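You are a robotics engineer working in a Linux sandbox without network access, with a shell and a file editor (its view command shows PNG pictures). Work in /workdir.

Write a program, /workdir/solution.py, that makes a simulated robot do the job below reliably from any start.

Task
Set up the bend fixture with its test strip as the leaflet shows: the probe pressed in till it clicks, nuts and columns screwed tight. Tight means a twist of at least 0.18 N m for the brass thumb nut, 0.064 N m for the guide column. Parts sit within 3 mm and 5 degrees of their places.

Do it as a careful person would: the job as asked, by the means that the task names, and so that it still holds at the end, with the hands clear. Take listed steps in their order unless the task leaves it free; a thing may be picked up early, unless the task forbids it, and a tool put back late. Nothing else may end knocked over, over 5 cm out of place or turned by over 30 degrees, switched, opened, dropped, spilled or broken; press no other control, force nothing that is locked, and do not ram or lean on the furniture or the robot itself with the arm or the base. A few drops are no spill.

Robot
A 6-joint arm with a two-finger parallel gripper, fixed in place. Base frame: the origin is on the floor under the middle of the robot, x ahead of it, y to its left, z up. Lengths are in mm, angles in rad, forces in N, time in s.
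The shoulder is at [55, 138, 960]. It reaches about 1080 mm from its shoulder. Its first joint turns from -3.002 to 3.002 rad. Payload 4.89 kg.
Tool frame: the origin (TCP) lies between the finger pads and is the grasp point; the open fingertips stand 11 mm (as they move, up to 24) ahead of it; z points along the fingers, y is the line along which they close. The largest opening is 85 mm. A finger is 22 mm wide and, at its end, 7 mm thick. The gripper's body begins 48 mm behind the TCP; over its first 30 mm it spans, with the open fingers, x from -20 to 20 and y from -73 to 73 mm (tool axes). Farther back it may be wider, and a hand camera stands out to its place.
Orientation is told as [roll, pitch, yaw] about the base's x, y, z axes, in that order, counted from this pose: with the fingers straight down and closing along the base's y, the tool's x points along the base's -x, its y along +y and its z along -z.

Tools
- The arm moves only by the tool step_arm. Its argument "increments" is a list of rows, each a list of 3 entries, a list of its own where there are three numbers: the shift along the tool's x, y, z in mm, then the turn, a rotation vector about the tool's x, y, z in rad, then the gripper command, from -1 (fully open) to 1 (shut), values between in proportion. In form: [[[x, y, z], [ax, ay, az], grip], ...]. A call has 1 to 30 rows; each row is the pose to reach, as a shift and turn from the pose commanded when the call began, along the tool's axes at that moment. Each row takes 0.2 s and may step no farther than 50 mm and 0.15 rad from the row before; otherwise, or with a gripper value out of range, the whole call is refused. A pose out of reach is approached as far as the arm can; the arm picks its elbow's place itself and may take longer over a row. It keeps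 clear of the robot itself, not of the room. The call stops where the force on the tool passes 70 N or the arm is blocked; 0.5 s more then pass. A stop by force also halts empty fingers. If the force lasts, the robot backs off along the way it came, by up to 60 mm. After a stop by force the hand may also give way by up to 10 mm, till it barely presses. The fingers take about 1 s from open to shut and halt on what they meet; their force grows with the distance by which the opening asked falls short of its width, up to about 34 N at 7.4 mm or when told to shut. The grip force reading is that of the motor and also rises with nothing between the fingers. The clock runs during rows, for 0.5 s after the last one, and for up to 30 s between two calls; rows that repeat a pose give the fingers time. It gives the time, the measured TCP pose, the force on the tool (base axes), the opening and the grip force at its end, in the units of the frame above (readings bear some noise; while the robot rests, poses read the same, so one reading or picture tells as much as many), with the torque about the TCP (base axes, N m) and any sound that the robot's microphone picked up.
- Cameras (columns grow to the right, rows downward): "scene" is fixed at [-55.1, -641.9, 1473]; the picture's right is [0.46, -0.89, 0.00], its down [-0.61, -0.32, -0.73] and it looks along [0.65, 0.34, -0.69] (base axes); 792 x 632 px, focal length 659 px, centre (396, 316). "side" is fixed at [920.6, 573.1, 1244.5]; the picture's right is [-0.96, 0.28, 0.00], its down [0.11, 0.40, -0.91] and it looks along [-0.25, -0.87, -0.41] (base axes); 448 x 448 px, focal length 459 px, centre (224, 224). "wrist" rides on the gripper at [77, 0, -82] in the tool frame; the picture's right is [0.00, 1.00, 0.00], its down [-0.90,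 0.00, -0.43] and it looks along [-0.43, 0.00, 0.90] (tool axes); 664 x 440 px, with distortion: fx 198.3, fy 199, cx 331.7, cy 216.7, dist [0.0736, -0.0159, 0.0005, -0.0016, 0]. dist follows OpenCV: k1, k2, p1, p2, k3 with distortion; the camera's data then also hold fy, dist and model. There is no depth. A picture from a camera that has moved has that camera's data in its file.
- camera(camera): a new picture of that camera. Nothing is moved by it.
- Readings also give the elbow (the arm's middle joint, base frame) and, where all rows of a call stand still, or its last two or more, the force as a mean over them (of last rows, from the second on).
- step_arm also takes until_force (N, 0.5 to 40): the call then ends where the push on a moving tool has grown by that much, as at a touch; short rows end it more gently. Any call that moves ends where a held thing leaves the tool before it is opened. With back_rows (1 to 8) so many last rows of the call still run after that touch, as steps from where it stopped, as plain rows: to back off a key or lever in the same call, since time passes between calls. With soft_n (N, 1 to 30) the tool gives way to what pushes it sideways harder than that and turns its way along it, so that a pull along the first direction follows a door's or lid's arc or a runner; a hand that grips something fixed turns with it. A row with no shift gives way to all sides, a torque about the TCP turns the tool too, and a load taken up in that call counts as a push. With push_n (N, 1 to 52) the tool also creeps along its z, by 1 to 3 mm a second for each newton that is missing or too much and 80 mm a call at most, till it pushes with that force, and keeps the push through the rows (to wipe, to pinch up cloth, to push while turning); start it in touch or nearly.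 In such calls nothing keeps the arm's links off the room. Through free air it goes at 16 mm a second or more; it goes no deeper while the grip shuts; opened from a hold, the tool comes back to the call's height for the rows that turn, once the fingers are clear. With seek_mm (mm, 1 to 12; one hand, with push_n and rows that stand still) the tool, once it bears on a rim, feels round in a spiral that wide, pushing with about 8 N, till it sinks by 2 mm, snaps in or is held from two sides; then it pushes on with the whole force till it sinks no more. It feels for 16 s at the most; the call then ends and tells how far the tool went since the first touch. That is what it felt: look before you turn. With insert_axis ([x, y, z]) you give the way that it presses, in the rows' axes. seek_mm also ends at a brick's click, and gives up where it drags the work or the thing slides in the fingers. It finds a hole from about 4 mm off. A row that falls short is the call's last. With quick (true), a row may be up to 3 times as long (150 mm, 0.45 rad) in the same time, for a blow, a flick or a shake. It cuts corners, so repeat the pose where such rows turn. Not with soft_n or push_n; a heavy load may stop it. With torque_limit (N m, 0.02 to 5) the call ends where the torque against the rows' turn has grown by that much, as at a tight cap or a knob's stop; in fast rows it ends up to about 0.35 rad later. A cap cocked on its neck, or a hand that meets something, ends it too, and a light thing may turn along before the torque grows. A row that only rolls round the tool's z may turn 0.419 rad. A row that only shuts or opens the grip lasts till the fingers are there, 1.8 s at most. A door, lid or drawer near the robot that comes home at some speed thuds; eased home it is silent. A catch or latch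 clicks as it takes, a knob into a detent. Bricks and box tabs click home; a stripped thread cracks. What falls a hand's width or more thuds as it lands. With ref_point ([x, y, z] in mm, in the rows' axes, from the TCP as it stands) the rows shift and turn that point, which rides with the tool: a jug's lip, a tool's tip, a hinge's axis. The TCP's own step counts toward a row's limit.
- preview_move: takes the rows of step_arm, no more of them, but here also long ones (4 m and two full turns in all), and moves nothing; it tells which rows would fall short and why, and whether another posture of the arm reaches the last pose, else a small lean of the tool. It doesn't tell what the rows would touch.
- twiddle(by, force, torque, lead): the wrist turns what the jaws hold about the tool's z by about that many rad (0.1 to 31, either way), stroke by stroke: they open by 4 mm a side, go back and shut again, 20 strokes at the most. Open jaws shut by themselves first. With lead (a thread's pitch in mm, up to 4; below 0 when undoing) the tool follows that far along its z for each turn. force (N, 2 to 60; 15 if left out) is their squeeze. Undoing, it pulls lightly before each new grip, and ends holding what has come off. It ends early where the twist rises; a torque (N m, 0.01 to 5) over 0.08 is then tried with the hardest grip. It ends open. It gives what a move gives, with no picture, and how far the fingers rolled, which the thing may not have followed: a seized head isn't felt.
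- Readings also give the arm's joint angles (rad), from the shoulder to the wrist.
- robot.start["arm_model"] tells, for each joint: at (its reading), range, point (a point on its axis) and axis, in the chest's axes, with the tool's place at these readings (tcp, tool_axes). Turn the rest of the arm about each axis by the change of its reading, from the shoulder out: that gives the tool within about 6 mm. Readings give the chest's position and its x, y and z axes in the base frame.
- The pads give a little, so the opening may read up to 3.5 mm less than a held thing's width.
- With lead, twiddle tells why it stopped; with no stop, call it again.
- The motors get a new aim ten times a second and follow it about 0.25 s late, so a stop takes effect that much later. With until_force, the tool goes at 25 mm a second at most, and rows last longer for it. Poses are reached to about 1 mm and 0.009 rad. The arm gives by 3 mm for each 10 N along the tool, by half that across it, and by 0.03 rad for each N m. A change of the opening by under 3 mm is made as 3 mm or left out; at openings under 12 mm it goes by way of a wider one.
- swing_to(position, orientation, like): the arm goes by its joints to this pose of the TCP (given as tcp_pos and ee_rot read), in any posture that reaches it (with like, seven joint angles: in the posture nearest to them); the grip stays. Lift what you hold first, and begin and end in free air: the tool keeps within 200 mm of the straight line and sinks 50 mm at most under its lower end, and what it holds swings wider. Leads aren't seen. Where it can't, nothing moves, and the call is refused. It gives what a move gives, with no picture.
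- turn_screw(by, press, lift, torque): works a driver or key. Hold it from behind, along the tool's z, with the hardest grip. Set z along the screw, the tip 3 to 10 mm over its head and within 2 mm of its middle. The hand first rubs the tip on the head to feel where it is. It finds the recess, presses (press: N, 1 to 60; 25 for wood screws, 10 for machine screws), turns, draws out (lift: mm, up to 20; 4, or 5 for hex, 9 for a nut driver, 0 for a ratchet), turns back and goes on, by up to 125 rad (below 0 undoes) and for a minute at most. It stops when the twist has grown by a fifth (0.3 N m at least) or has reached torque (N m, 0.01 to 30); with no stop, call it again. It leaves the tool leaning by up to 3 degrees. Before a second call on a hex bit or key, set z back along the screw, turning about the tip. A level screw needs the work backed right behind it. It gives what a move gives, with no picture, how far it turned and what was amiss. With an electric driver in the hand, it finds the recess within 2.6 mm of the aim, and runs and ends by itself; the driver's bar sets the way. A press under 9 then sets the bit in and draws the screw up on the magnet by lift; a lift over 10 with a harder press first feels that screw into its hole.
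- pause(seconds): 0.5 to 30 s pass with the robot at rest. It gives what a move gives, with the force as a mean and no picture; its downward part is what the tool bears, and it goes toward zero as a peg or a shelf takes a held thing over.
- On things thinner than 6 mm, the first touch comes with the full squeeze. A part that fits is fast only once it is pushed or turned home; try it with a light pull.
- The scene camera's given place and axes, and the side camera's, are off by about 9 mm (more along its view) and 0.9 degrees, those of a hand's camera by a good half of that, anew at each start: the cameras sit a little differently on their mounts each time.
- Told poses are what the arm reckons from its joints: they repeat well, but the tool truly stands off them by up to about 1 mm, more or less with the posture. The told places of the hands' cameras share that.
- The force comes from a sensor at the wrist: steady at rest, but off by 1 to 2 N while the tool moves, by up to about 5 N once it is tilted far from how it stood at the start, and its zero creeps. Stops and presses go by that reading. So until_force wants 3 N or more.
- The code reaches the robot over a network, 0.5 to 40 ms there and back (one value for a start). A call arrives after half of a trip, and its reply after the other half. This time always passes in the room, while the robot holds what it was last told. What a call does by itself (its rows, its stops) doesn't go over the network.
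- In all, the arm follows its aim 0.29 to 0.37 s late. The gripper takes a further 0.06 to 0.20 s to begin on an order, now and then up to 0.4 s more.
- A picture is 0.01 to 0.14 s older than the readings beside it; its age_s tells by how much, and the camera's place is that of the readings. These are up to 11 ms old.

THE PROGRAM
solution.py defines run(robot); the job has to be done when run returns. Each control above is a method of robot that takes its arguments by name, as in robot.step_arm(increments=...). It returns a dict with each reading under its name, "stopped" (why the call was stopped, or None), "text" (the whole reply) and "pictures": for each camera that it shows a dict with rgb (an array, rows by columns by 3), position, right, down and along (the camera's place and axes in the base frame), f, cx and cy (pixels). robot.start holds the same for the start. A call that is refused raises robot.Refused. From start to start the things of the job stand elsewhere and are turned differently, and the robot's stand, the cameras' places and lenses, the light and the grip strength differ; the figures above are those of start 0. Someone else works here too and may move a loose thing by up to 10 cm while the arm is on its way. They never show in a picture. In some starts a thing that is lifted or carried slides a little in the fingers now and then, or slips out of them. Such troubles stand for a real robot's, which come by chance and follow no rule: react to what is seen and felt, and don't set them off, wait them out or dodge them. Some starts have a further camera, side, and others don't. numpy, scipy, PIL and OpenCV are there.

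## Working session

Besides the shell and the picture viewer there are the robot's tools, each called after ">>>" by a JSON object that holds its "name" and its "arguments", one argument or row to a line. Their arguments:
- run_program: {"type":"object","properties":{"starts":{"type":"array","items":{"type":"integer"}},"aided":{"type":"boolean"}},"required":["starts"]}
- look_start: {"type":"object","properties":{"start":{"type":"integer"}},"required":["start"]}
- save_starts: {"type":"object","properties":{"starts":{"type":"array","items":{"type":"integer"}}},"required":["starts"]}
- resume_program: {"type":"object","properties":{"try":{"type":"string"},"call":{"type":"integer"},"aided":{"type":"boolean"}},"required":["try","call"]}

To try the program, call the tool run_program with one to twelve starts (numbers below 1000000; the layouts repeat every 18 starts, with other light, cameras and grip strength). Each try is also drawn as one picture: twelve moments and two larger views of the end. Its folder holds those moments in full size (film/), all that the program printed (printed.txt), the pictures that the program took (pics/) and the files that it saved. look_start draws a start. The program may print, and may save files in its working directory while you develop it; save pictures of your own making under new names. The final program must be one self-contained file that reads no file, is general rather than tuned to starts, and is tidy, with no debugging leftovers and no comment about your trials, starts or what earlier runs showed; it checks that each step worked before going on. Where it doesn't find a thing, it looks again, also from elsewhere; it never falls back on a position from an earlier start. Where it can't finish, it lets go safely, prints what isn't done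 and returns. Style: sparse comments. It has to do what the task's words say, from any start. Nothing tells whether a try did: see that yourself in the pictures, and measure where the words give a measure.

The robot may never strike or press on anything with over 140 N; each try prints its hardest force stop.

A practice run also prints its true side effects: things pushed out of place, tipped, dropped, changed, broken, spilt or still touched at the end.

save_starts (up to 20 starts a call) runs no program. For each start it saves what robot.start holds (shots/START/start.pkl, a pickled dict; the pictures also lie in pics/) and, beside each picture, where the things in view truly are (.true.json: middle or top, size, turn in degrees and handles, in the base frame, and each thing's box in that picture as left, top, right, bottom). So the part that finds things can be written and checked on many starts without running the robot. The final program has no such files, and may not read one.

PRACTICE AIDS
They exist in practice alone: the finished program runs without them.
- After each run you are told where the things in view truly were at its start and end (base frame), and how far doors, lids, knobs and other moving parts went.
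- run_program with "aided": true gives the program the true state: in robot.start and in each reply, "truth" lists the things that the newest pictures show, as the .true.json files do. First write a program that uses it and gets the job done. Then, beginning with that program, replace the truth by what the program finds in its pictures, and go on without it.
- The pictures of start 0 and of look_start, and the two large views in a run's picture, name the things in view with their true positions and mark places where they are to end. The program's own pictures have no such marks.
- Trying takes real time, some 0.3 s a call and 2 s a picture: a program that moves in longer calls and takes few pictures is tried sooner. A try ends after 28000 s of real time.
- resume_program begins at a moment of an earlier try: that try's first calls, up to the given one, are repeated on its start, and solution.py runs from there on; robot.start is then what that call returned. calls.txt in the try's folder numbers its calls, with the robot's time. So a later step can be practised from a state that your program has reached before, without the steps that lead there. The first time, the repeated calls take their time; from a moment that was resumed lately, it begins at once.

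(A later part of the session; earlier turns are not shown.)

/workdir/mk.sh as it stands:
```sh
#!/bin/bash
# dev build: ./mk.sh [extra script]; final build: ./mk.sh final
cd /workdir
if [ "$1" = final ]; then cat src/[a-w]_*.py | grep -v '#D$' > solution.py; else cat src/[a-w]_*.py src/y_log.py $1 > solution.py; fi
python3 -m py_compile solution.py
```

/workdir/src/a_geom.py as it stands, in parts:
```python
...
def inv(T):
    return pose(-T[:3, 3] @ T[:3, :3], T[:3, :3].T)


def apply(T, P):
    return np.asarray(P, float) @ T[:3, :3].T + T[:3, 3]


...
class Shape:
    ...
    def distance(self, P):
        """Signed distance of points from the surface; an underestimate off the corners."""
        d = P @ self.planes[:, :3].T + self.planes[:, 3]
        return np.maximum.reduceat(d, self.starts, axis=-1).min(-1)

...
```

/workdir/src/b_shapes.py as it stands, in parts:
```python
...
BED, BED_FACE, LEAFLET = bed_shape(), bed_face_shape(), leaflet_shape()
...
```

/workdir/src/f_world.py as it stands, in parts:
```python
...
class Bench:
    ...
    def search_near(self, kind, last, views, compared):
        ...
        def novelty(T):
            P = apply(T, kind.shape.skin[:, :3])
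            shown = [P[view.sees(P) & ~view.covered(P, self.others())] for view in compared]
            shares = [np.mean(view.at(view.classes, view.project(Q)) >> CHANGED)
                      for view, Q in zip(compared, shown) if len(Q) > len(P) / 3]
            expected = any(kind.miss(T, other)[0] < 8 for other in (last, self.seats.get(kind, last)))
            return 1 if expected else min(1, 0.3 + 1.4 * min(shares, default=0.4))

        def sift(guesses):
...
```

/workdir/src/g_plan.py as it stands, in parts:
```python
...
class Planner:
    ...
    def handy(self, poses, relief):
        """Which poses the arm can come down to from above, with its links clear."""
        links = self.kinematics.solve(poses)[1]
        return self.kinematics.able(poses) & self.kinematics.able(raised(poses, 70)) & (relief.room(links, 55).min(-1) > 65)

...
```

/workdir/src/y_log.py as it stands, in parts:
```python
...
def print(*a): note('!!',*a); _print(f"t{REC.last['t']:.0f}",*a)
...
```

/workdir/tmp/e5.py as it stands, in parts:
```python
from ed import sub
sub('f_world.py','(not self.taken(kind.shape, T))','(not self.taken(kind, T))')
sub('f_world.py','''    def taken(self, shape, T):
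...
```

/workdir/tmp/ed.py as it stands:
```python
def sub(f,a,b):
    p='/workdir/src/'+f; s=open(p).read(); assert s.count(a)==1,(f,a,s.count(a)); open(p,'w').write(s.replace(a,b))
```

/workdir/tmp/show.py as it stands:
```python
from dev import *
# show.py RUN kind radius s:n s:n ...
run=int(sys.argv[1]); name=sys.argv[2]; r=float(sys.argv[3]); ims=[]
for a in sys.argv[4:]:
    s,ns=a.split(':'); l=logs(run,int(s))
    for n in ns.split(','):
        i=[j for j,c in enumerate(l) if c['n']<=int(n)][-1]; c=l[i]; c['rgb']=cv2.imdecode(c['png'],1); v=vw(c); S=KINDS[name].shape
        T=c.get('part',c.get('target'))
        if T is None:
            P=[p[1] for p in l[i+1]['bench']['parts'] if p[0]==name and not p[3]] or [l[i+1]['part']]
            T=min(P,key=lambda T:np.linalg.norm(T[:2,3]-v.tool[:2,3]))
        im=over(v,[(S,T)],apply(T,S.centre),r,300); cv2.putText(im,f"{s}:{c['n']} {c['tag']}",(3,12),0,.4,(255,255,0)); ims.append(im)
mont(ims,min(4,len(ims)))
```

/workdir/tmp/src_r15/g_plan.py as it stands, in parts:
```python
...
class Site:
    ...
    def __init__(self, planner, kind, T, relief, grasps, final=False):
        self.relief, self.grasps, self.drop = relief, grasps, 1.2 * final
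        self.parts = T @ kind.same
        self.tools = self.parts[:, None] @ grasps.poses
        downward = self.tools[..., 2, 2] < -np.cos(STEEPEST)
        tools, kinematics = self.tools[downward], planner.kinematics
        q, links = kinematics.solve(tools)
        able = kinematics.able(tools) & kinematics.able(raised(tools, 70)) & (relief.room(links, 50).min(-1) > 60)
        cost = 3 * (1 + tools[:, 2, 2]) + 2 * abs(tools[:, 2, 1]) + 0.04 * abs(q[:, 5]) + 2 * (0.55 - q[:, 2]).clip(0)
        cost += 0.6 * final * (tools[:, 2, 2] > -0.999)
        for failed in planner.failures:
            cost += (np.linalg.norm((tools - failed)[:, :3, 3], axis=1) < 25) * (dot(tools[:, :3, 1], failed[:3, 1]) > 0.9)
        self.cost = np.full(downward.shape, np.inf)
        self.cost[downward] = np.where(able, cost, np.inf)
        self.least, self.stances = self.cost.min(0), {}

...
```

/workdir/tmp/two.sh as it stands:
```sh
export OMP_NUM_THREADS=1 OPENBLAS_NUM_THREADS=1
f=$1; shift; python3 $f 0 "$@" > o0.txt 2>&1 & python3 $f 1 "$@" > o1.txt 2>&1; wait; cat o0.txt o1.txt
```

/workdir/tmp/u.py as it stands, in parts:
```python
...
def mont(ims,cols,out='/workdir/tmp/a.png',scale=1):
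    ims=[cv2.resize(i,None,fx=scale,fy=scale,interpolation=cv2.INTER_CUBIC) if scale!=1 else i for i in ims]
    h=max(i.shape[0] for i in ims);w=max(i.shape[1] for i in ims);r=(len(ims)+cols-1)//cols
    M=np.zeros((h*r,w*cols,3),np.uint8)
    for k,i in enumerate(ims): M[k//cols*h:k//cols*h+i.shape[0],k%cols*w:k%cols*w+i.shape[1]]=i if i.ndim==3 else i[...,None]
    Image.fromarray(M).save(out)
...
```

View /workdir/tmp/a.png

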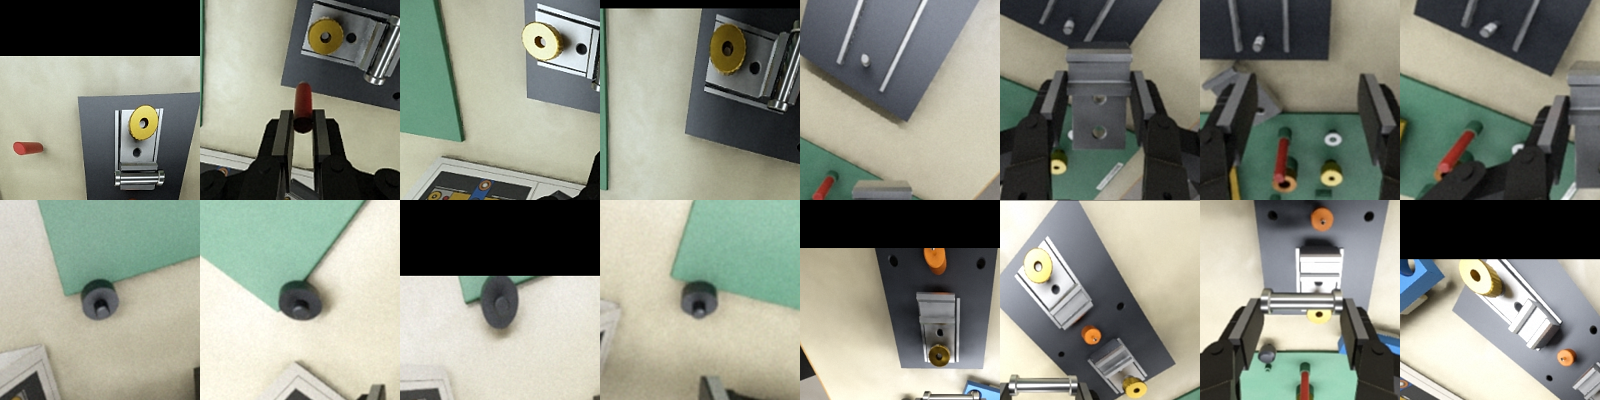

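```bash
cd /workdir/tmp; cat o1 o2 | grep -E "NONE|head\*" | cut -c1-300; python3 - <<'E'
from ed import sub
sub('f_world.py','''            return 1 if expected else min(1, 0.3 + 1.4 * min(shares, default=0.4))
''','''            on_bed = BED.distance(apply(inv(self.frame), P.mean(0)) * (1, 1, 0)) < 5
            return 1 if expected else min(1, 0.3 + 1.4 * (min if on_bed else max)(shares, default=0.4))
''')
E
python3 s2.py 0 60_1006; sed -i 's/relief.room(links, 55).min(-1) > 65)/relief.room(links, 50).min(-1) > 60)/' ../src/g_plan.py; echo; bash r7.sh p1.py | grep -E "NONE|head\*" | cut -c1-300; sed -i 's/relief.room(links, 50).min(-1) > 60)/relief.room(links, 55).min(-1) > 65)/' ../src/g_plan.py; grep -A3 "STEP head" ../runs/015_start47/notes.txt
```

```text
9: probe* 7.5 15/0 w20+14; probe 4.5 37/53 w20+14; head* 10.8 38/52 w17+14; head 4.6 37/53 w36+14;
11: probe* 6.8 1/0 w20+14; probe 4.4 37/53 w20+14; head* 10.8 38/52 w17+14; head 4.6 37/53 w36+14;
17: probe 4.4 38/53 w20+14; nut 0.9 15/15 w27+14; [roller NONE 0s]
ok 60_1006_pad 0.70 5s; 
9: probe* 7.5 15/0 w20+14; probe 4.5 37/53 w20+14; head* 10.8 38/52 w17+14; head 4.6 37/53 w36+14;
11: probe* 6.8 1/0 w20+14; probe 4.4 37/53 w20+14; head* 10.8 38/52 w17+14; head 4.6 37/53 w36+14;
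17: probe 4.4 38/53 w20+14; nut 0.9 15/15 w27+14; [roller NONE 0s]
459 t1174 == STEP head 0
463 t1180 inspect head 0.58 0.21 0.6mm 0.8deg
463 t1180 move 1.3 True 13 0 50
465 t1185 hover 0.63 0.58 0.1mm 0.1deg
```

```bash
cd /workdir
./mk.sh; cd tmp; timeout 500 python3 fake.py 12 2>&1 | tail -5; cd ..; ./mk.sh final; rm -rf tmp/src_r17; cp -r src tmp/src_r17; grep -n "note(\|tag(\|REC\|DBG" solution.py; python3 -m pyflakes solution.py 2>&1 | head
```

```text
902:            form = cv2.MORPH_ELLIPSE if margin < 8 else cv2.MORPH_RECT
python3.13: No module named pyflakes
```

```bash
cd /workdir/tmp; cat fake.py
```

```text
# dry run with a kinematic stand-in and flat-shaded pictures, only to catch crashes
import sys,pickle,time
sys.path.insert(0,'/workdir'); sys.path.insert(0,'/workdir/tmp')
import solution as S
from solution import *
from builtins import print
import u
s=int(sys.argv[1]);st=u.start(s);parts,fr,out=pickle.load(open(f'/workdir/tmp/w{s}.pkl','rb'))
m=np.load(f'/workdir/tmp/cal{s}.npy');bed=pose(m[10:13]-[0,0,20],rot(m[15]*Z))
COL={-1:(150,150,170),GREEN:(70,140,115),BLUE:(40,100,180),RED:(200,50,45),ORANGE:(210,120,40),BLACK:(45,45,52),STEEL:(140,140,155),BRASS:(180,150,40),BRONZE:(160,100,45)}
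W=[[BOARD,fr[1],GREEN],[BOARD,fr[2],GREEN],[BED,bed,BLACK]]+[[KINDS[n].shape,T,KINDS[n].colour] for n,T in parts]
class R:
    Refused=KeyError;start=st
    def __init__(s): s.T=pose(st['tcp_pos'],DOWN);s.w=85;s.t=0;s.h=None
    def rep(s,text=''): return dict(t=s.t,tcp_pos=s.T[:3,3].round(1).tolist(),ee_rot=Rotation.from_matrix(s.T[:3,:3]@DOWN).as_euler('xyz'),force=[0,0,0],wrist_torque=[0,0,0],grip_width=s.w,text=text or 't: 0',stopped=None)
    def twiddle(s,**k):
        s.last[1]=raised(s.last[1],-3); return s.rep('rose to the torque')
    def step_arm(s,increments,**k):
        T0=p=s.T
        for a,b,g in increments:
            T=T0@pose(a,rot(b));d=apart(p,T);assert d[0]<=50 and d[1]<=.15,d;p=T
        s.T=T;s.t+=.5+.2*len(increments);w=(1-g)*42.5
        if s.h: s.h[0][1]=s.T@s.h[1]
        if w<s.w-5 and len(increments)==1 and not s.h:
            for o in W[3:]:
                P=apply(inv(s.T)@o[1],o[0].points);P=P[(abs(P[:,0])<11)&(P[:,2]<24)&(P[:,2]>-14)&(abs(P[:,1])<s.w/2)]
                if len(P): s.h=(o,inv(s.T)@o[1]);s.w=np.ptp(P[:,1]);s.last=o
        if w>s.w and s.h: s.h[0][1]=raised(s.h[0][1],{805:0}.get(0,5 if s.h[0][0] is KINDS["washer"].shape else 15 if s.h[0][0] is KINDS["probe"].shape and s.h[0][1][2,2]>.9 else 10));s.h=None
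        if not s.h: s.w=w
        return s.rep('heard: snap' if 'push_n' in k else '')
    def camera(s,camera):
        C=s.T@CAMERA;c=dict(st['pictures']['wrist']);c.update(position=C[:3,3],right=C[:3,0],down=C[:3,1],along=C[:3,2]);v=View(c)
        im=np.zeros((1320,1992,3),np.uint8);im[:]=(190,185,165)
        for sh,T,col in W[:3]+sorted(W[3:],key=lambda o:o[1][2,3]):
            i=0
            for a,b in zip(sh.starts,sh.starts[1:]+[len(sh.planes)]):
                n=8 if b-a<8 else 32;P=apply(T,sh.corners[i:i+n]);i+=n
                uv=v.project(P,clip=False)
                if (apply(inv(C),P)[:,2]>5).all(): cv2.fillConvexPoly(im,cv2.convexHull((uv*3+1).round().astype(np.int32)),[x*(1-.07*(i//8%3)) for x in COL[col]])
        c['rgb']=cv2.resize(im,(664,440),interpolation=cv2.INTER_AREA)+np.random.randint(0,4,(440,664,3)).astype(np.uint8);return dict(pictures=dict(wrist=c))
t=time.time();S.run(R());print(time.time()-t)
```

```bash
cd /workdir/tmp; (timeout -s INT 280 python3 -u fake.py 12 > o0.txt 2>&1 &) ; timeout -s INT 280 python3 -u fake.py 0 > o1.txt 2>&1; sleep 2; for f in o0.txt o1.txt; do grep -v '^    ' $f | cut -c1-120 | head -20; done
```

```text
Trying again: the washer is not in its place.
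Trying again: there is no way to grasp the washer.
Trying again: the washer was not felt where it was seen.
Trying again: the washer was not felt where it was seen.
Trying again: the washer was not felt where it was seen.
Trying again: the washer was not felt where it was seen.
Traceback (most recent call last):
  File "/workdir/tmp/fake.py", line 41, in <module>
  File "/workdir/solution.py", line 1787, in run
  File "/workdir/solution.py", line 1771, in work
  File "/workdir/solution.py", line 1726, in fit_part
  File "/workdir/solution.py", line 1707, in fetch
  File "/workdir/solution.py", line 1503, in source
  File "/workdir/solution.py", line 1476, in inspect
  File "/workdir/solution.py", line 1483, in seek
  File "/workdir/solution.py", line 1158, in search_near
  File "/workdir/solution.py", line 1150, in sift
  File "/workdir/solution.py", line 1116, in sift
  File "/workdir/solution.py", line 1063, in refine
  File "/workdir/solution.py", line 629, in fit
Trying again: the block is not in its place.
Trying again: the washer is not in its place.
Trying again: the washer is no longer where it was.
Trying again: the washer was not felt where it was seen.
Trying again: the washer was not felt where it was seen.
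Trying again: the washer was not felt where it was seen.
Traceback (most recent call last):
  File "/workdir/tmp/fake.py", line 41, in <module>
  File "/workdir/solution.py", line 1787, in run
  File "/workdir/solution.py", line 1771, in work
  File "/workdir/solution.py", line 1726, in fit_part
  File "/workdir/solution.py", line 1707, in fetch
  File "/workdir/solution.py", line 1503, in source
  File "/workdir/solution.py", line 1476, in inspect
  File "/workdir/solution.py", line 1483, in seek
  File "/workdir/solution.py", line 1158, in search_near
  File "/workdir/solution.py", line 1150, in sift
  File "/workdir/solution.py", line 1116, in sift
  File "/workdir/solution.py", line 1063, in refine
  File "/workdir/solution.py", line 629, in fit
```

>>> {"name": "run_program", "arguments": {
  "starts": [72,73,74,75,76,77,78,79,80,81,82,83],
  "aided": false
}}

```text
start 72: the program ran to its end; ended at 1441 s after 653 calls; force stops 0; side effects: none; picture: runs/017_start72/film.png
truly, at the start (base frame, mm): bend fixture bed middle [661.0, -315.0, 763.0], turned -135.0 degrees; support block middle [985.0, -219.0, 759.0], turned -110.0 degrees; thick washer middle [775.0, -75.0, 755.0], turned -141.0 degrees; support roller middle [850.0, -273.0, 749.0], turned -129.0 degrees; stop pin middle [813.0, -121.0, 778.0], turned -141.0 degrees; bronze bush middle [857.0, -84.0, 760.0], turned -141.0 degrees; support block middle [287.0, -445.0, 761.0], turned 60.0 degrees; thick washer middle [438.0, -430.0, 755.0], turned -135.0 degrees; support roller middle [309.0, -544.0, 752.0], turned 142.0 degrees; stop pin middle [481.0, -472.0, 778.0], turned -135.0 degrees; bronze bush middle [440.0, -513.0, 760.0], turned -135.0 degrees; brass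 test strip middle [929.0, -135.0, 756.0], turned -141.0 degrees; loading head middle [442.0, -674.0, 758.0], turned 49.0 degrees; load pad middle [607.0, -541.0, 752.0], turned 158.0 degrees; deflection probe middle [1000.0, -60.0, 750.0], turned 35.0 degrees; brass thumb nut middle [818.0, -39.0, 756.0], turned -141.0 degrees
truly, at the end (base frame, mm): bend fixture bed middle [661.0, -314.0, 763.0], turned -135.0 degrees; support block middle [710.0, -265.0, 775.0], turned 45.0 degrees; thick washer middle [730.0, -246.0, 771.0], turned -69.0 degrees; support roller middle [628.0, -346.0, 789.0], turned -134.0 degrees; stop pin middle [709.0, -265.0, 788.0], turned -150.0 degrees; bronze bush middle [626.0, -280.0, 829.0], turned -166.0 degrees; support block middle [610.0, -364.0, 775.0], turned -135.0 degrees; thick washer middle [592.0, -383.0, 771.0], turned -116.0 degrees; support roller middle [692.0, -283.0, 789.0], turned -135.0 degrees; stop pin middle [610.0, -364.0, 788.0], turned -120.0 degrees; bronze bush middle [696.0, -349.0, 829.0], turned -121.0 degrees; brass test strip middle [660.0, -314.0, 797.0], turned -135.0 degrees; loading head middle [661.0, -314.0, 815.0], turned 45.0 degrees; load pad middle [661.0, -314.0, 832.0], turned 173.0 degrees; deflection probe middle [661.0, -314.0, 772.0], turned -78.0 degrees; brass thumb nut middle [730.0, -246.0, 783.0], turned 174.0 degrees
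Trying again: the nut is no longer where it was.
The bend fixture is set up.

start 73: the program ran to its end; ended at 1379 s after 623 calls; force stops 0; side effects: none; picture: runs/017_start73/film.png
truly, at the start (base frame, mm): bend fixture bed middle [661.0, -314.0, 763.0], turned -135.0 degrees; support block middle [734.0, -2.0, 761.0], turned 85.0 degrees; thick washer middle [776.0, -89.0, 755.0], turned -129.0 degrees; support roller middle [634.0, -130.0, 749.0], turned 89.0 degrees; stop pin middle [822.0, -127.0, 778.0], turned -129.0 degrees; bronze bush middle [859.0, -82.0, 760.0], turned -129.0 degrees; support block middle [545.0, -243.0, 755.0], turned -32.0 degrees; thick washer middle [438.0, -427.0, 755.0], turned -134.0 degrees; support roller middle [498.0, -339.0, 749.0], turned 141.0 degrees; stop pin middle [481.0, -469.0, 778.0], turned -134.0 degrees; bronze bush middle [440.0, -511.0, 760.0], turned -134.0 degrees; brass test strip middle [939.0, -117.0, 756.0], turned -129.0 degrees; loading head middle [312.0, -628.0, 755.0], turned -143.0 degrees; load pad middle [417.0, -690.0, 752.0], turned 144.0 degrees; deflection probe middle [907.0, -256.0, 750.0], turned -120.0 degrees; brass thumb nut middle [811.0, -45.0, 756.0], turned -129.0 degrees
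truly, at the end (base frame, mm): bend fixture bed middle [661.0, -314.0, 763.0], turned -135.0 degrees; support block middle [711.0, -264.0, 775.0], turned 46.0 degrees; support roller middle [694.0, -282.0, 789.0], turned -134.0 degrees; stop pin middle [711.0, -264.0, 788.0], turned -134.0 degrees; bronze bush middle [626.0, -279.0, 829.0], turned -165.0 degrees; support block middle [611.0, -365.0, 775.0], turned -135.0 degrees; thick washer middle [592.0, -383.0, 771.0], turned -115.0 degrees; support roller middle [629.0, -348.0, 789.0], turned -135.0 degrees; stop pin middle [611.0, -364.0, 788.0], turned -120.0 degrees; bronze bush middle [696.0, -349.0, 829.0], turned -120.0 degrees; brass test strip middle [661.0, -315.0, 797.0], turned -134.0 degrees; loading head middle [661.0, -314.0, 815.0], turned -135.0 degrees; load pad middle [660.0, -314.0, 832.0], turned 103.0 degrees; deflection probe middle [661.0, -314.0, 772.0], turned -129.0 degrees; brass thumb nut middle [730.0, -245.0, 783.0], turned -130.0 degrees; guide column middle [626.0, -280.0, 802.0], turned -160.0 degrees
Trying again: the pad is no longer where it was.
The bend fixture is set up.

start 74: the program ran to its end; ended at 1440 s after 630 calls; force stops 0; side effects: none; picture: runs/017_start74/film.png
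truly, at the start (base frame, mm): bend fixture bed middle [626.0, -208.0, 763.0], turned -135.0 degrees; support block middle [796.0, -135.0, 755.0], turned -36.0 degrees; thick washer middle [760.0, 27.0, 755.0], turned -135.0 degrees; support roller middle [602.0, -37.0, 749.0], turned -83.0 degrees; stop pin middle [802.0, -15.0, 778.0], turned -135.0 degrees; bronze bush middle [843.0, 26.0, 760.0], turned -135.0 degrees; support block middle [222.0, -494.0, 755.0], turned 167.0 degrees; thick washer middle [403.0, -324.0, 755.0], turned -135.0 degrees; support roller middle [313.0, -518.0, 749.0], turned 107.0 degrees; stop pin middle [446.0, -366.0, 778.0], turned -135.0 degrees; bronze bush middle [405.0, -407.0, 760.0], turned -135.0 degrees; brass test strip middle [919.0, -17.0, 756.0], turned -135.0 degrees; loading head middle [565.0, -450.0, 761.0], turned -55.0 degrees; load pad middle [512.0, -406.0, 758.0], turned 25.0 degrees; deflection probe middle [751.0, -223.0, 750.0], turned 132.0 degrees; brass thumb nut middle [799.0, 67.0, 756.0], turned -135.0 degrees
truly, at the end (base frame, mm): bend fixture bed middle [626.0, -208.0, 763.0], turned -135.0 degrees; support block middle [576.0, -258.0, 775.0], turned -135.0 degrees; thick washer middle [694.0, -140.0, 771.0], turned -147.0 degrees; support roller middle [595.0, -240.0, 789.0], turned 45.0 degrees; stop pin middle [676.0, -158.0, 788.0], turned -155.0 degrees; bronze bush middle [591.0, -174.0, 829.0], turned -150.0 degrees; support block middle [676.0, -158.0, 775.0], turned 45.0 degrees; thick washer middle [557.0, -277.0, 771.0], turned -117.0 degrees; support roller middle [658.0, -175.0, 789.0], turned -135.0 degrees; stop pin middle [576.0, -258.0, 788.0], turned -119.0 degrees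; bronze bush middle [661.0, -243.0, 829.0], turned -105.0 degrees; brass test strip middle [625.0, -209.0, 797.0], turned -135.0 degrees; loading head middle [626.0, -208.0, 815.0], turned -135.0 degrees; load pad middle [626.0, -208.0, 832.0], turned 56.0 degrees; deflection probe middle [626.0, -208.0, 772.0], turned -34.0 degrees; brass thumb nut middle [694.0, -140.0, 783.0], turned -178.0 degrees
Trying again: a part slipped from the fingers.
The bend fixture is set up.

start 75: the program ran to its end; ended at 1522 s after 692 calls; force stops 0; side effects: none; picture: runs/017_start75/film.png
truly, at the start (base frame, mm): bend fixture bed middle [661.0, -244.0, 763.0], turned -135.0 degrees; support block middle [844.0, 155.0, 761.0], turned -138.0 degrees; thick washer middle [778.0, 0.0, 755.0], turned -146.0 degrees; support roller middle [984.0, 38.0, 749.0], turned 97.0 degrees; stop pin middle [812.0, -50.0, 778.0], turned -146.0 degrees; bronze bush middle [860.0, -17.0, 760.0], turned -146.0 degrees; support block middle [371.0, -315.0, 761.0], turned -31.0 degrees; thick washer middle [439.0, -359.0, 755.0], turned -135.0 degrees; support roller middle [277.0, -459.0, 749.0], turned 57.0 degrees; stop pin middle [481.0, -401.0, 778.0], turned -135.0 degrees; bronze bush middle [440.0, -442.0, 760.0], turned -135.0 degrees; brass test strip middle [926.0, -74.0, 756.0], turned -146.0 degrees; loading head middle [561.0, -659.0, 755.0], turned 16.0 degrees; load pad middle [526.0, -358.0, 752.0], turned 142.0 degrees; deflection probe middle [843.0, -257.0, 750.0], turned 76.0 degrees; brass thumb nut middle [825.0, 31.0, 756.0], turned -146.0 degrees
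truly, at the end (base frame, mm): bend fixture bed middle [661.0, -244.0, 763.0], turned -135.0 degrees; support block middle [712.0, -194.0, 775.0], turned 45.0 degrees; support roller middle [694.0, -212.0, 789.0], turned -135.0 degrees; stop pin middle [711.0, -194.0, 788.0], turned -165.0 degrees; bronze bush middle [627.0, -209.0, 829.0], turned -164.0 degrees; support block middle [611.0, -294.0, 775.0], turned -134.0 degrees; thick washer middle [592.0, -313.0, 771.0], turned -83.0 degrees; support roller middle [629.0, -276.0, 789.0], turned -135.0 degrees; stop pin middle [611.0, -294.0, 788.0], turned -119.0 degrees; bronze bush middle [696.0, -279.0, 829.0], turned -105.0 degrees; brass test strip middle [660.0, -243.0, 797.0], turned -135.0 degrees; loading head middle [661.0, -244.0, 815.0], turned 45.0 degrees; load pad middle [661.0, -243.0, 832.0], turned 153.0 degrees; deflection probe middle [661.0, -244.0, 772.0], turned 151.0 degrees; brass thumb nut middle [730.0, -175.0, 783.0], turned 174.0 degrees; guide column middle [696.0, -278.0, 802.0], turned -162.0 degrees
Trying again: a part slipped from the fingers.
Trying again: the nut is no longer where it was.
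The bend fixture is set up.

start 76: the program ran to its end; ended at 1360 s after 573 calls; force stops 0; side effects: none; picture: runs/017_start76/film.png
truly, at the start (base frame, mm): bend fixture bed middle [767.0, -279.0, 763.0], turned -135.0 degrees; support block middle [948.0, -216.0, 755.0], turned 126.0 degrees; thick washer middle [896.0, -41.0, 755.0], turned -137.0 degrees; support roller middle [873.0, -131.0, 749.0], turned -174.0 degrees; stop pin middle [937.0, -86.0, 778.0], turned -137.0 degrees; bronze bush middle [980.0, -46.0, 760.0], turned -137.0 degrees; support block middle [707.0, -163.0, 755.0], turned 23.0 degrees; thick washer middle [545.0, -394.0, 755.0], turned -135.0 degrees; support roller middle [624.0, -213.0, 749.0], turned 171.0 degrees; stop pin middle [587.0, -437.0, 778.0], turned -135.0 degrees; bronze bush middle [546.0, -478.0, 760.0], turned -135.0 degrees; brass test strip middle [1054.0, -93.0, 756.0], turned -137.0 degrees; loading head middle [428.0, -598.0, 755.0], turned -92.0 degrees; load pad middle [608.0, -386.0, 752.0], turned -101.0 degrees; deflection probe middle [735.0, -79.0, 750.0], turned -129.0 degrees; brass thumb nut middle [938.0, -3.0, 756.0], turned -137.0 degrees
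truly, at the end (base frame, mm): bend fixture bed middle [767.0, -279.0, 763.0], turned -135.0 degrees; support block middle [818.0, -229.0, 775.0], turned 45.0 degrees; support roller middle [800.0, -247.0, 789.0], turned -134.0 degrees; stop pin middle [817.0, -229.0, 788.0], turned -150.0 degrees; bronze bush middle [733.0, -244.0, 829.0], turned -150.0 degrees; support block middle [717.0, -329.0, 775.0], turned -135.0 degrees; thick washer middle [699.0, -347.0, 771.0], turned -135.0 degrees; support roller middle [734.0, -312.0, 789.0], turned -134.0 degrees; stop pin middle [717.0, -329.0, 788.0], turned -120.0 degrees; bronze bush middle [802.0, -314.0, 829.0], turned -106.0 degrees; brass test strip middle [768.0, -279.0, 797.0], turned -135.0 degrees; loading head middle [767.0, -279.0, 815.0], turned -135.0 degrees; load pad middle [767.0, -279.0, 832.0], turned -86.0 degrees; deflection probe middle [767.0, -279.0, 772.0], turned -104.0 degrees; brass thumb nut middle [836.0, -210.0, 783.0], turned -164.0 degrees; guide column middle [733.0, -244.0, 802.0], turned -162.0 degrees
The bend fixture is set up.

start 77: the program ran to its end; ended at 4068 s after 1850 calls; force stops 0; side effects: none; picture: runs/017_start77/film.png
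truly, at the start (base frame, mm): bend fixture bed middle [732.0, -314.0, 763.0], turned -135.0 degrees; support block middle [1003.0, 80.0, 755.0], turned -62.0 degrees; thick washer middle [847.0, -92.0, 755.0], turned -135.0 degrees; support roller middle [771.0, -57.0, 752.0], turned 92.0 degrees; stop pin middle [890.0, -134.0, 778.0], turned -135.0 degrees; bronze bush middle [931.0, -93.0, 760.0], turned -135.0 degrees; support block middle [631.0, -201.0, 755.0], turned -83.0 degrees; thick washer middle [509.0, -430.0, 755.0], turned -135.0 degrees; support roller middle [622.0, -672.0, 752.0], turned -139.0 degrees; stop pin middle [552.0, -472.0, 778.0], turned -135.0 degrees; bronze bush middle [511.0, -513.0, 760.0], turned -135.0 degrees; brass test strip middle [1006.0, -136.0, 756.0], turned -135.0 degrees; loading head middle [389.0, -496.0, 761.0], turned 52.0 degrees; load pad middle [618.0, -478.0, 752.0], turned 108.0 degrees; deflection probe middle [789.0, -89.0, 753.0], turned -156.0 degrees; brass thumb nut middle [887.0, -52.0, 756.0], turned -135.0 degrees
truly, at the end (base frame, mm): bend fixture bed middle [732.0, -314.0, 763.0], turned -135.0 degrees; support block middle [783.0, -264.0, 775.0], turned 45.0 degrees; thick washer middle [801.0, -246.0, 771.0], turned -147.0 degrees; support roller middle [699.0, -346.0, 789.0], turned -135.0 degrees; stop pin middle [782.0, -265.0, 788.0], turned -150.0 degrees; bronze bush middle [766.0, -349.0, 817.0], turned -152.0 degrees; support block middle [682.0, -365.0, 775.0], turned -135.0 degrees; thick washer middle [663.0, -383.0, 771.0], turned -118.0 degrees; support roller middle [764.0, -281.0, 789.0], turned 45.0 degrees; stop pin middle [682.0, -365.0, 788.0], turned -120.0 degrees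; bronze bush middle [637.0, -219.0, 753.0], turned 130.0 degrees; brass test strip middle [730.0, -312.0, 797.0], turned -135.0 degrees; loading head middle [731.0, -314.0, 815.0], turned 45.0 degrees; load pad middle [618.0, -478.0, 752.0], turned 108.0 degrees; deflection probe middle [732.0, -314.0, 772.0], turned -86.0 degrees; brass thumb nut middle [801.0, -246.0, 783.0], turned -130.0 degrees
Trying again: a part slipped from the fingers.
Trying again: a part slipped from the fingers.
Trying again: the bush is not in its place.
Trying again: the fingers did not close on the bush as they should.
Trying again: the bush did not go in.
Trying again: a part slipped from the fingers.
Trying again: the bush did not go in.
Trying again: the bush did not go in.
Trying again: the bush did not go in.
Stopped: the bush did not go in. Not fitted: bush, bush, pad.

start 78: the program ran to its end; ended at 1437 s after 627 calls; force stops 0; side effects: none; picture: runs/017_start78/film.png
truly, at the start (base frame, mm): bend fixture bed middle [591.0, -244.0, 763.0], turned -135.0 degrees; support block middle [838.0, 160.0, 755.0], turned 177.0 degrees; thick washer middle [706.0, -21.0, 755.0], turned -135.0 degrees; support roller middle [799.0, -220.0, 749.0], turned 3.0 degrees; stop pin middle [748.0, -63.0, 778.0], turned -135.0 degrees; bronze bush middle [789.0, -22.0, 760.0], turned -135.0 degrees; support block middle [486.0, -108.0, 755.0], turned -120.0 degrees; thick washer middle [368.0, -359.0, 755.0], turned -135.0 degrees; support roller middle [298.0, -542.0, 749.0], turned 49.0 degrees; stop pin middle [410.0, -401.0, 778.0], turned -135.0 degrees; bronze bush middle [369.0, -443.0, 760.0], turned -135.0 degrees; brass test strip middle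 [865.0, -65.0, 756.0], turned -135.0 degrees; loading head middle [422.0, -588.0, 761.0], turned 100.0 degrees; load pad middle [548.0, -437.0, 752.0], turned -119.0 degrees; deflection probe middle [918.0, 21.0, 750.0], turned -65.0 degrees; brass thumb nut middle [745.0, 19.0, 756.0], turned -135.0 degrees
truly, at the end (base frame, mm): bend fixture bed middle [591.0, -244.0, 763.0], turned -135.0 degrees; support block middle [641.0, -193.0, 775.0], turned 45.0 degrees; support roller middle [557.0, -276.0, 789.0], turned 46.0 degrees; stop pin middle [641.0, -194.0, 788.0], turned -151.0 degrees; bronze bush middle [556.0, -209.0, 829.0], turned -150.0 degrees; support block middle [540.0, -294.0, 775.0], turned -135.0 degrees; thick washer middle [522.0, -313.0, 771.0], turned -115.0 degrees; support roller middle [623.0, -212.0, 789.0], turned -135.0 degrees; stop pin middle [540.0, -294.0, 788.0], turned -119.0 degrees; bronze bush middle [625.0, -278.0, 829.0], turned -105.0 degrees; brass test strip middle [591.0, -243.0, 797.0], turned -135.0 degrees; loading head middle [590.0, -244.0, 815.0], turned 45.0 degrees; load pad middle [590.0, -244.0, 832.0], turned -104.0 degrees; deflection probe middle [591.0, -244.0, 772.0], turned 165.0 degrees; brass thumb nut middle [659.0, -175.0, 783.0], turned -148.0 degrees; guide column middle [556.0, -209.0, 802.0], turned -145.0 degrees
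Trying again: the block is no longer where it was.
The bend fixture is set up.

start 79: the program ran to its end; ended at 1499 s after 682 calls; force stops 1, the hardest at 98 N; side effects: none; picture: runs/017_start79/film.png
truly, at the start (base frame, mm): bend fixture bed middle [626.0, -208.0, 763.0], turned -135.0 degrees; support block middle [729.0, 114.0, 761.0], turned -58.0 degrees; thick washer middle [741.0, 14.0, 755.0], turned -135.0 degrees; support roller middle [962.0, -57.0, 755.0], turned 23.0 degrees; stop pin middle [783.0, -28.0, 778.0], turned -135.0 degrees; bronze bush middle [824.0, 13.0, 760.0], turned -135.0 degrees; support block middle [442.0, -211.0, 755.0], turned 142.0 degrees; thick washer middle [403.0, -324.0, 755.0], turned -135.0 degrees; support roller middle [470.0, -138.0, 749.0], turned 116.0 degrees; stop pin middle [446.0, -366.0, 778.0], turned -135.0 degrees; bronze bush middle [405.0, -407.0, 760.0], turned -135.0 degrees; brass test strip middle [900.0, -30.0, 756.0], turned -135.0 degrees; loading head middle [286.0, -496.0, 755.0], turned -167.0 degrees; load pad middle [494.0, -377.0, 758.0], turned 59.0 degrees; deflection probe middle [868.0, 138.0, 750.0], turned 10.0 degrees; brass thumb nut middle [781.0, 54.0, 756.0], turned -135.0 degrees
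truly, at the end (base frame, mm): bend fixture bed middle [626.0, -208.0, 763.0], turned -135.0 degrees; support block middle [676.0, -158.0, 775.0], turned 45.0 degrees; support roller middle [657.0, -176.0, 789.0], turned 45.0 degrees; stop pin middle [676.0, -159.0, 788.0], turned -150.0 degrees; bronze bush middle [660.0, -243.0, 829.0], turned -151.0 degrees; support block middle [576.0, -259.0, 775.0], turned -135.0 degrees; thick washer middle [558.0, -277.0, 771.0], turned -180.0 degrees; support roller middle [593.0, -241.0, 789.0], turned -135.0 degrees; stop pin middle [576.0, -258.0, 788.0], turned -120.0 degrees; bronze bush middle [592.0, -174.0, 829.0], turned -105.0 degrees; brass test strip middle [626.0, -207.0, 797.0], turned -135.0 degrees; loading head middle [626.0, -208.0, 815.0], turned -135.0 degrees; load pad middle [626.0, -208.0, 832.0], turned 89.0 degrees; deflection probe middle [626.0, -208.0, 772.0], turned 150.0 degrees; brass thumb nut middle [694.0, -140.0, 783.0], turned -178.0 degrees; guide column middle [661.0, -243.0, 802.0], turned -150.0 degrees
Trying again: the column is not in its place.
The bend fixture is set up.

start 80: the program ran to its end; ended at 1334 s after 575 calls; force stops 0; side effects: none; picture: runs/017_start80/film.png
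truly, at the start (base frame, mm): bend fixture bed middle [661.0, -314.0, 763.0], turned -135.0 degrees; support block middle [962.0, 18.0, 758.0], turned 0.0 degrees; thick washer middle [768.0, -67.0, 755.0], turned -138.0 degrees; support roller middle [992.0, -187.0, 752.0], turned 164.0 degrees; stop pin middle [808.0, -112.0, 778.0], turned -138.0 degrees; bronze bush middle [851.0, -73.0, 760.0], turned -138.0 degrees; support block middle [327.0, -598.0, 758.0], turned 91.0 degrees; thick washer middle [439.0, -430.0, 755.0], turned -135.0 degrees; support roller middle [429.0, -327.0, 749.0], turned -166.0 degrees; stop pin middle [481.0, -472.0, 778.0], turned -135.0 degrees; bronze bush middle [440.0, -513.0, 760.0], turned -135.0 degrees; brass test strip middle [924.0, -121.0, 756.0], turned -138.0 degrees; loading head middle [571.0, -473.0, 755.0], turned 48.0 degrees; load pad middle [403.0, -684.0, 752.0], turned 134.0 degrees; deflection probe middle [702.0, -142.0, 750.0], turned 73.0 degrees; brass thumb nut middle [810.0, -30.0, 756.0], turned -138.0 degrees
truly, at the end (base frame, mm): bend fixture bed middle [661.0, -314.0, 763.0], turned -135.0 degrees; support block middle [711.0, -265.0, 775.0], turned 45.0 degrees; thick washer middle [730.0, -245.0, 771.0], turned -147.0 degrees; support roller middle [694.0, -283.0, 789.0], turned -135.0 degrees; stop pin middle [711.0, -265.0, 788.0], turned -150.0 degrees; bronze bush middle [626.0, -280.0, 829.0], turned -166.0 degrees; support block middle [612.0, -364.0, 775.0], turned -134.0 degrees; thick washer middle [593.0, -382.0, 771.0], turned -117.0 degrees; support roller middle [630.0, -346.0, 789.0], turned -133.0 degrees; stop pin middle [612.0, -363.0, 788.0], turned -119.0 degrees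; bronze bush middle [696.0, -349.0, 829.0], turned -121.0 degrees; brass test strip middle [661.0, -313.0, 797.0], turned -135.0 degrees; loading head middle [661.0, -315.0, 815.0], turned 45.0 degrees; load pad middle [661.0, -315.0, 832.0], turned 163.0 degrees; deflection probe middle [661.0, -314.0, 772.0], turned 136.0 degrees; brass thumb nut middle [730.0, -246.0, 783.0], turned -165.0 degrees
The bend fixture is set up.

start 81: the program ran to its end; ended at 1295 s after 585 calls; force stops 0; side effects: none; picture: runs/017_start81/film.png
truly, at the start (base frame, mm): bend fixture bed middle [626.0, -208.0, 763.0], turned -135.0 degrees; support block middle [715.0, -57.0, 755.0], turned -54.0 degrees; thick washer middle [741.0, 23.0, 755.0], turned -134.0 degrees; support roller middle [586.0, 14.0, 749.0], turned -179.0 degrees; stop pin middle [784.0, -19.0, 778.0], turned -134.0 degrees; bronze bush middle [824.0, 22.0, 760.0], turned -134.0 degrees; support block middle [269.0, -363.0, 761.0], turned -88.0 degrees; thick washer middle [400.0, -324.0, 755.0], turned -135.0 degrees; support roller middle [441.0, -290.0, 752.0], turned -74.0 degrees; stop pin middle [443.0, -367.0, 778.0], turned -135.0 degrees; bronze bush middle [402.0, -408.0, 760.0], turned -135.0 degrees; brass test strip middle [900.0, -20.0, 756.0], turned -134.0 degrees; loading head middle [455.0, -597.0, 758.0], turned -54.0 degrees; load pad middle [292.0, -496.0, 752.0], turned -117.0 degrees; deflection probe middle [836.0, -79.0, 756.0], turned 76.0 degrees; brass thumb nut middle [780.0, 63.0, 756.0], turned -134.0 degrees
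truly, at the end (base frame, mm): bend fixture bed middle [626.0, -208.0, 763.0], turned -135.0 degrees; support block middle [576.0, -258.0, 775.0], turned -135.0 degrees; support roller middle [658.0, -176.0, 789.0], turned -134.0 degrees; stop pin middle [676.0, -158.0, 788.0], turned -150.0 degrees; bronze bush middle [591.0, -173.0, 829.0], turned -150.0 degrees; support block middle [676.0, -158.0, 775.0], turned 45.0 degrees; thick washer middle [557.0, -277.0, 771.0], turned -88.0 degrees; support roller middle [595.0, -241.0, 789.0], turned 45.0 degrees; stop pin middle [576.0, -258.0, 788.0], turned -120.0 degrees; bronze bush middle [661.0, -243.0, 829.0], turned -106.0 degrees; brass test strip middle [626.0, -209.0, 797.0], turned -135.0 degrees; loading head middle [626.0, -208.0, 815.0], turned 45.0 degrees; load pad middle [626.0, -208.0, 832.0], turned -72.0 degrees; deflection probe middle [626.0, -208.0, 772.0], turned 133.0 degrees; brass thumb nut middle [694.0, -140.0, 783.0], turned -179.0 degrees; guide column middle [591.0, -174.0, 802.0], turned -160.0 degrees
The bend fixture is set up.

start 82: the program ran to its end; ended at 1384 s after 623 calls; force stops 0; side effects: none; picture: runs/017_start82/film.png
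truly, at the start (base frame, mm): bend fixture bed middle [520.0, -244.0, 763.0], turned -135.0 degrees; support block middle [696.0, -252.0, 755.0], turned -126.0 degrees; thick washer middle [635.0, -21.0, 755.0], turned -135.0 degrees; support roller middle [614.0, 130.0, 749.0], turned -30.0 degrees; stop pin middle [677.0, -63.0, 778.0], turned -135.0 degrees; bronze bush middle [718.0, -22.0, 760.0], turned -135.0 degrees; support block middle [177.0, -350.0, 761.0], turned 96.0 degrees; thick washer middle [297.0, -359.0, 755.0], turned -135.0 degrees; support roller middle [409.0, -603.0, 752.0], turned -100.0 degrees; stop pin middle [340.0, -402.0, 778.0], turned -135.0 degrees; bronze bush middle [299.0, -443.0, 760.0], turned -135.0 degrees; brass test strip middle [794.0, -65.0, 756.0], turned -135.0 degrees; loading head middle [327.0, -577.0, 762.0], turned -32.0 degrees; load pad middle [487.0, -489.0, 752.0], turned -21.0 degrees; deflection probe middle [599.0, -68.0, 750.0], turned 173.0 degrees; brass thumb nut middle [675.0, 19.0, 756.0], turned -135.0 degrees
truly, at the end (base frame, mm): bend fixture bed middle [520.0, -244.0, 763.0], turned -135.0 degrees; support block middle [469.0, -294.0, 775.0], turned -135.0 degrees; thick washer middle [588.0, -174.0, 771.0], turned -66.0 degrees; support roller middle [552.0, -211.0, 789.0], turned 45.0 degrees; stop pin middle [570.0, -193.0, 788.0], turned -150.0 degrees; bronze bush middle [485.0, -209.0, 829.0], turned -165.0 degrees; support block middle [570.0, -193.0, 775.0], turned 45.0 degrees; thick washer middle [451.0, -313.0, 771.0], turned -124.0 degrees; support roller middle [486.0, -275.0, 789.0], turned -134.0 degrees; stop pin middle [469.0, -293.0, 788.0], turned -105.0 degrees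; bronze bush middle [555.0, -278.0, 829.0], turned -104.0 degrees; brass test strip middle [520.0, -243.0, 797.0], turned -135.0 degrees; loading head middle [520.0, -243.0, 815.0], turned 46.0 degrees; load pad middle [519.0, -243.0, 832.0], turned 91.0 degrees; deflection probe middle [520.0, -244.0, 772.0], turned 120.0 degrees; brass thumb nut middle [588.0, -175.0, 783.0], turned -161.0 degrees
Trying again: the pad is no longer where it was.
The bend fixture is set up.

start 83: the program ran to its end; ended at 1357 s after 589 calls; force stops 0; side effects: none; picture: runs/017_start83/film.png
truly, at the start (base frame, mm): bend fixture bed middle [697.0, -279.0, 763.0], turned -135.0 degrees; support block middle [867.0, 128.0, 760.0], turned -144.0 degrees; thick washer middle [805.0, -41.0, 755.0], turned -133.0 degrees; support roller middle [663.0, -96.0, 749.0], turned 168.0 degrees; stop pin middle [849.0, -82.0, 778.0], turned -133.0 degrees; bronze bush middle [889.0, -40.0, 760.0], turned -133.0 degrees; support block middle [518.0, -251.0, 755.0], turned -26.0 degrees; thick washer middle [474.0, -394.0, 755.0], turned -135.0 degrees; support roller middle [439.0, -315.0, 752.0], turned -37.0 degrees; stop pin middle [516.0, -437.0, 778.0], turned -135.0 degrees; bronze bush middle [475.0, -478.0, 760.0], turned -135.0 degrees; brass test strip middle [966.0, -80.0, 756.0], turned -133.0 degrees; loading head middle [524.0, -676.0, 758.0], turned -52.0 degrees; load pad middle [426.0, -640.0, 752.0], turned 35.0 degrees; deflection probe middle [935.0, 71.0, 753.0], turned 47.0 degrees; brass thumb nut middle [844.0, 0.0, 756.0], turned -133.0 degrees
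truly, at the end (base frame, mm): bend fixture bed middle [697.0, -279.0, 763.0], turned -135.0 degrees; support block middle [747.0, -229.0, 775.0], turned 45.0 degrees; thick washer middle [765.0, -211.0, 771.0], turned -147.0 degrees; support roller middle [665.0, -311.0, 789.0], turned -134.0 degrees; stop pin middle [746.0, -229.0, 788.0], turned -135.0 degrees; bronze bush middle [662.0, -244.0, 829.0], turned -150.0 degrees; support block middle [646.0, -329.0, 775.0], turned -135.0 degrees; thick washer middle [627.0, -347.0, 771.0], turned -136.0 degrees; support roller middle [729.0, -246.0, 789.0], turned 44.0 degrees; stop pin middle [646.0, -329.0, 788.0], turned -120.0 degrees; bronze bush middle [731.0, -314.0, 829.0], turned -105.0 degrees; brass test strip middle [697.0, -279.0, 797.0], turned -135.0 degrees; loading head middle [696.0, -279.0, 815.0], turned 45.0 degrees; load pad middle [696.0, -279.0, 832.0], turned 80.0 degrees; deflection probe middle [697.0, -279.0, 772.0], turned 150.0 degrees; brass thumb nut middle [765.0, -210.0, 783.0], turned -159.0 degrees
The bend fixture is set up.
```

View /workdir/runs/017_start77/film.png

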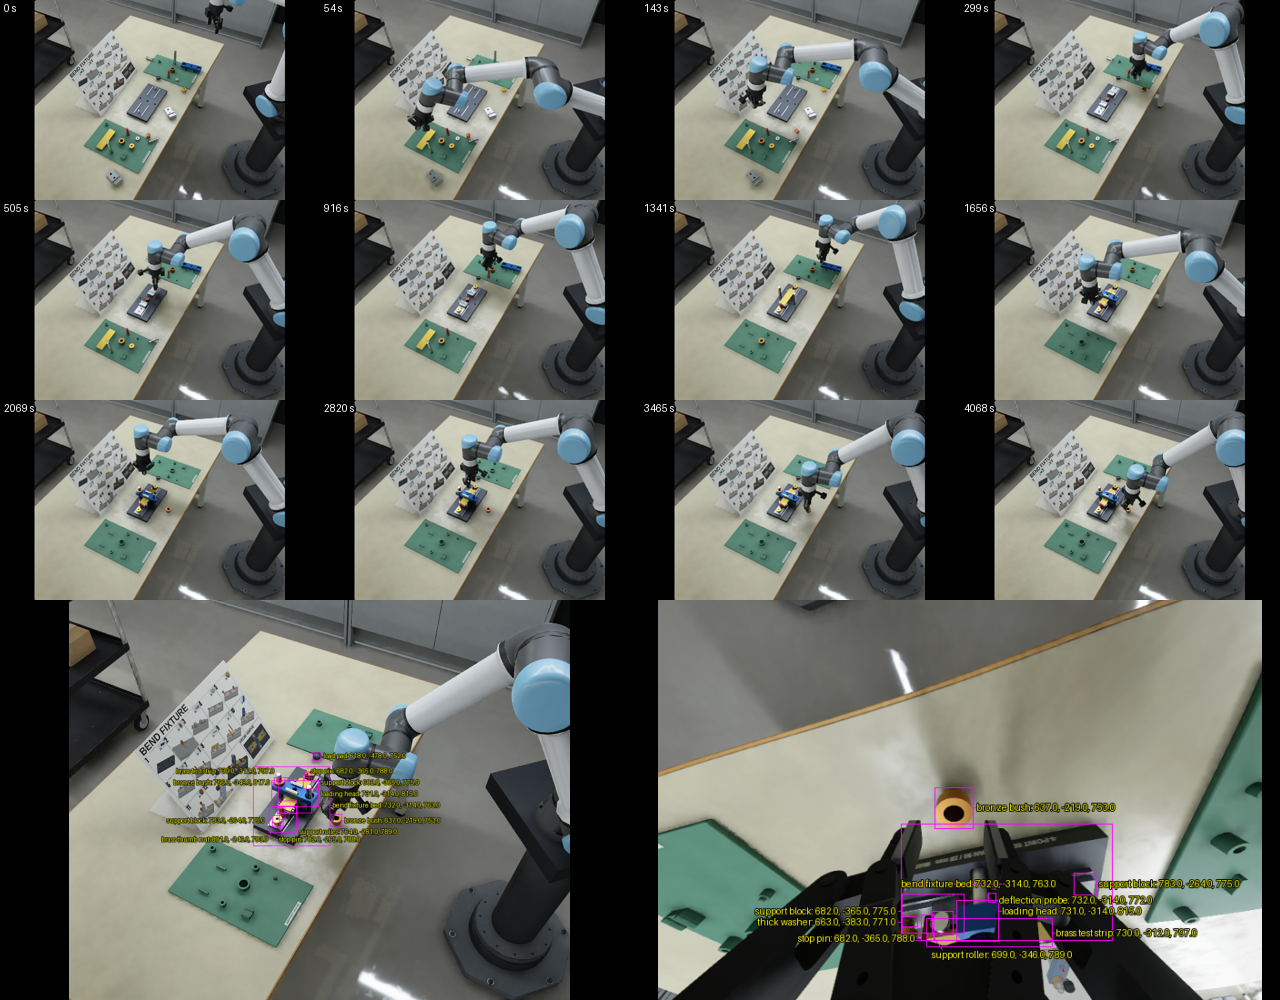

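```bash
cd /workdir; cd runs; head -c 900 017_start79/pics/$(ls 017_start79/pics | grep json | sed -n 100p); echo; for s in 77 79; do grep twiddle 017_start$s/calls.txt | tr '\n' ';'; echo; done; ls 017_start79/pics | tail -2
```

```text
{"position": [466.6, -172.1, 1000.5], "right": [0.8294, -0.5586, -0.0009], "down": [-0.5047, -0.75, 0.4274], "along": [-0.2394, -0.3541, -0.9041], "f": 198.3, "cx": 331.7, "cy": 216.7, "fy": 199.0, "dist": [0.0736, -0.0159, 0.0005, -0.0016, 0], "model": "radial", "age_s": 0.032}
277 505.2 s twiddle;280 572.4 s twiddle;283 610.9 s twiddle;314 714.3 s twiddle;317 780.8 s twiddle;320 819.3 s twiddle;490 1121.1 s twiddle;493 1169.3 s twiddle;523 1271.6 s twiddle;526 1320.5 s twiddle;
239 427.2 s twiddle;242 491.8 s twiddle;245 529.9 s twiddle;275 630.3 s twiddle;278 696.5 s twiddle;281 732.8 s twiddle;480 1064.9 s twiddle;483 1112.0 s twiddle;513 1212.0 s twiddle;516 1260.4 s twiddle;552 1320.5 s twiddle;
732_wrist.json
732_wrist.png
```

```bash
cd /workdir/tmp; cat > pics.py <<'E'
import sys,glob,json,cv2,numpy as np
from u import mont
def index(run,s):
    d=f'/workdir/runs/{run:03d}_start{s}'; calls=[l.split() for l in open(d+'/calls.txt') if l[0].isdigit()]
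    return calls,sorted(glob.glob(d+'/pics/*_wrist.png'),key=lambda f:int(f.split('/')[-1].split('_')[0]))
if __name__=='__main__':
    ims=[]
    for a in sys.argv[2:]:
        s,r=a.split(':'); lo,hi=map(int,r.split('-')); calls,fs=index(int(sys.argv[1]),int(s)); cams=[c for c in calls if c[-1]=='camera']; print(len(cams),len(fs))
        for c,f in zip(cams,fs[1:]):
            if lo<=int(c[0])<=hi:
                im=cv2.resize(cv2.imread(f)[60:340,170:500,::-1],None,fx=.7,fy=.7,interpolation=cv2.INTER_AREA).copy(); cv2.putText(im,f"{s}:{c[0]} t{c[1]}",(3,12),0,.4,(255,0,255)); ims.append(im)
    mont(ims,7)
E
python3 pics.py 17 77:536-600 79:500-560
```

```text
721 722
227 228
```

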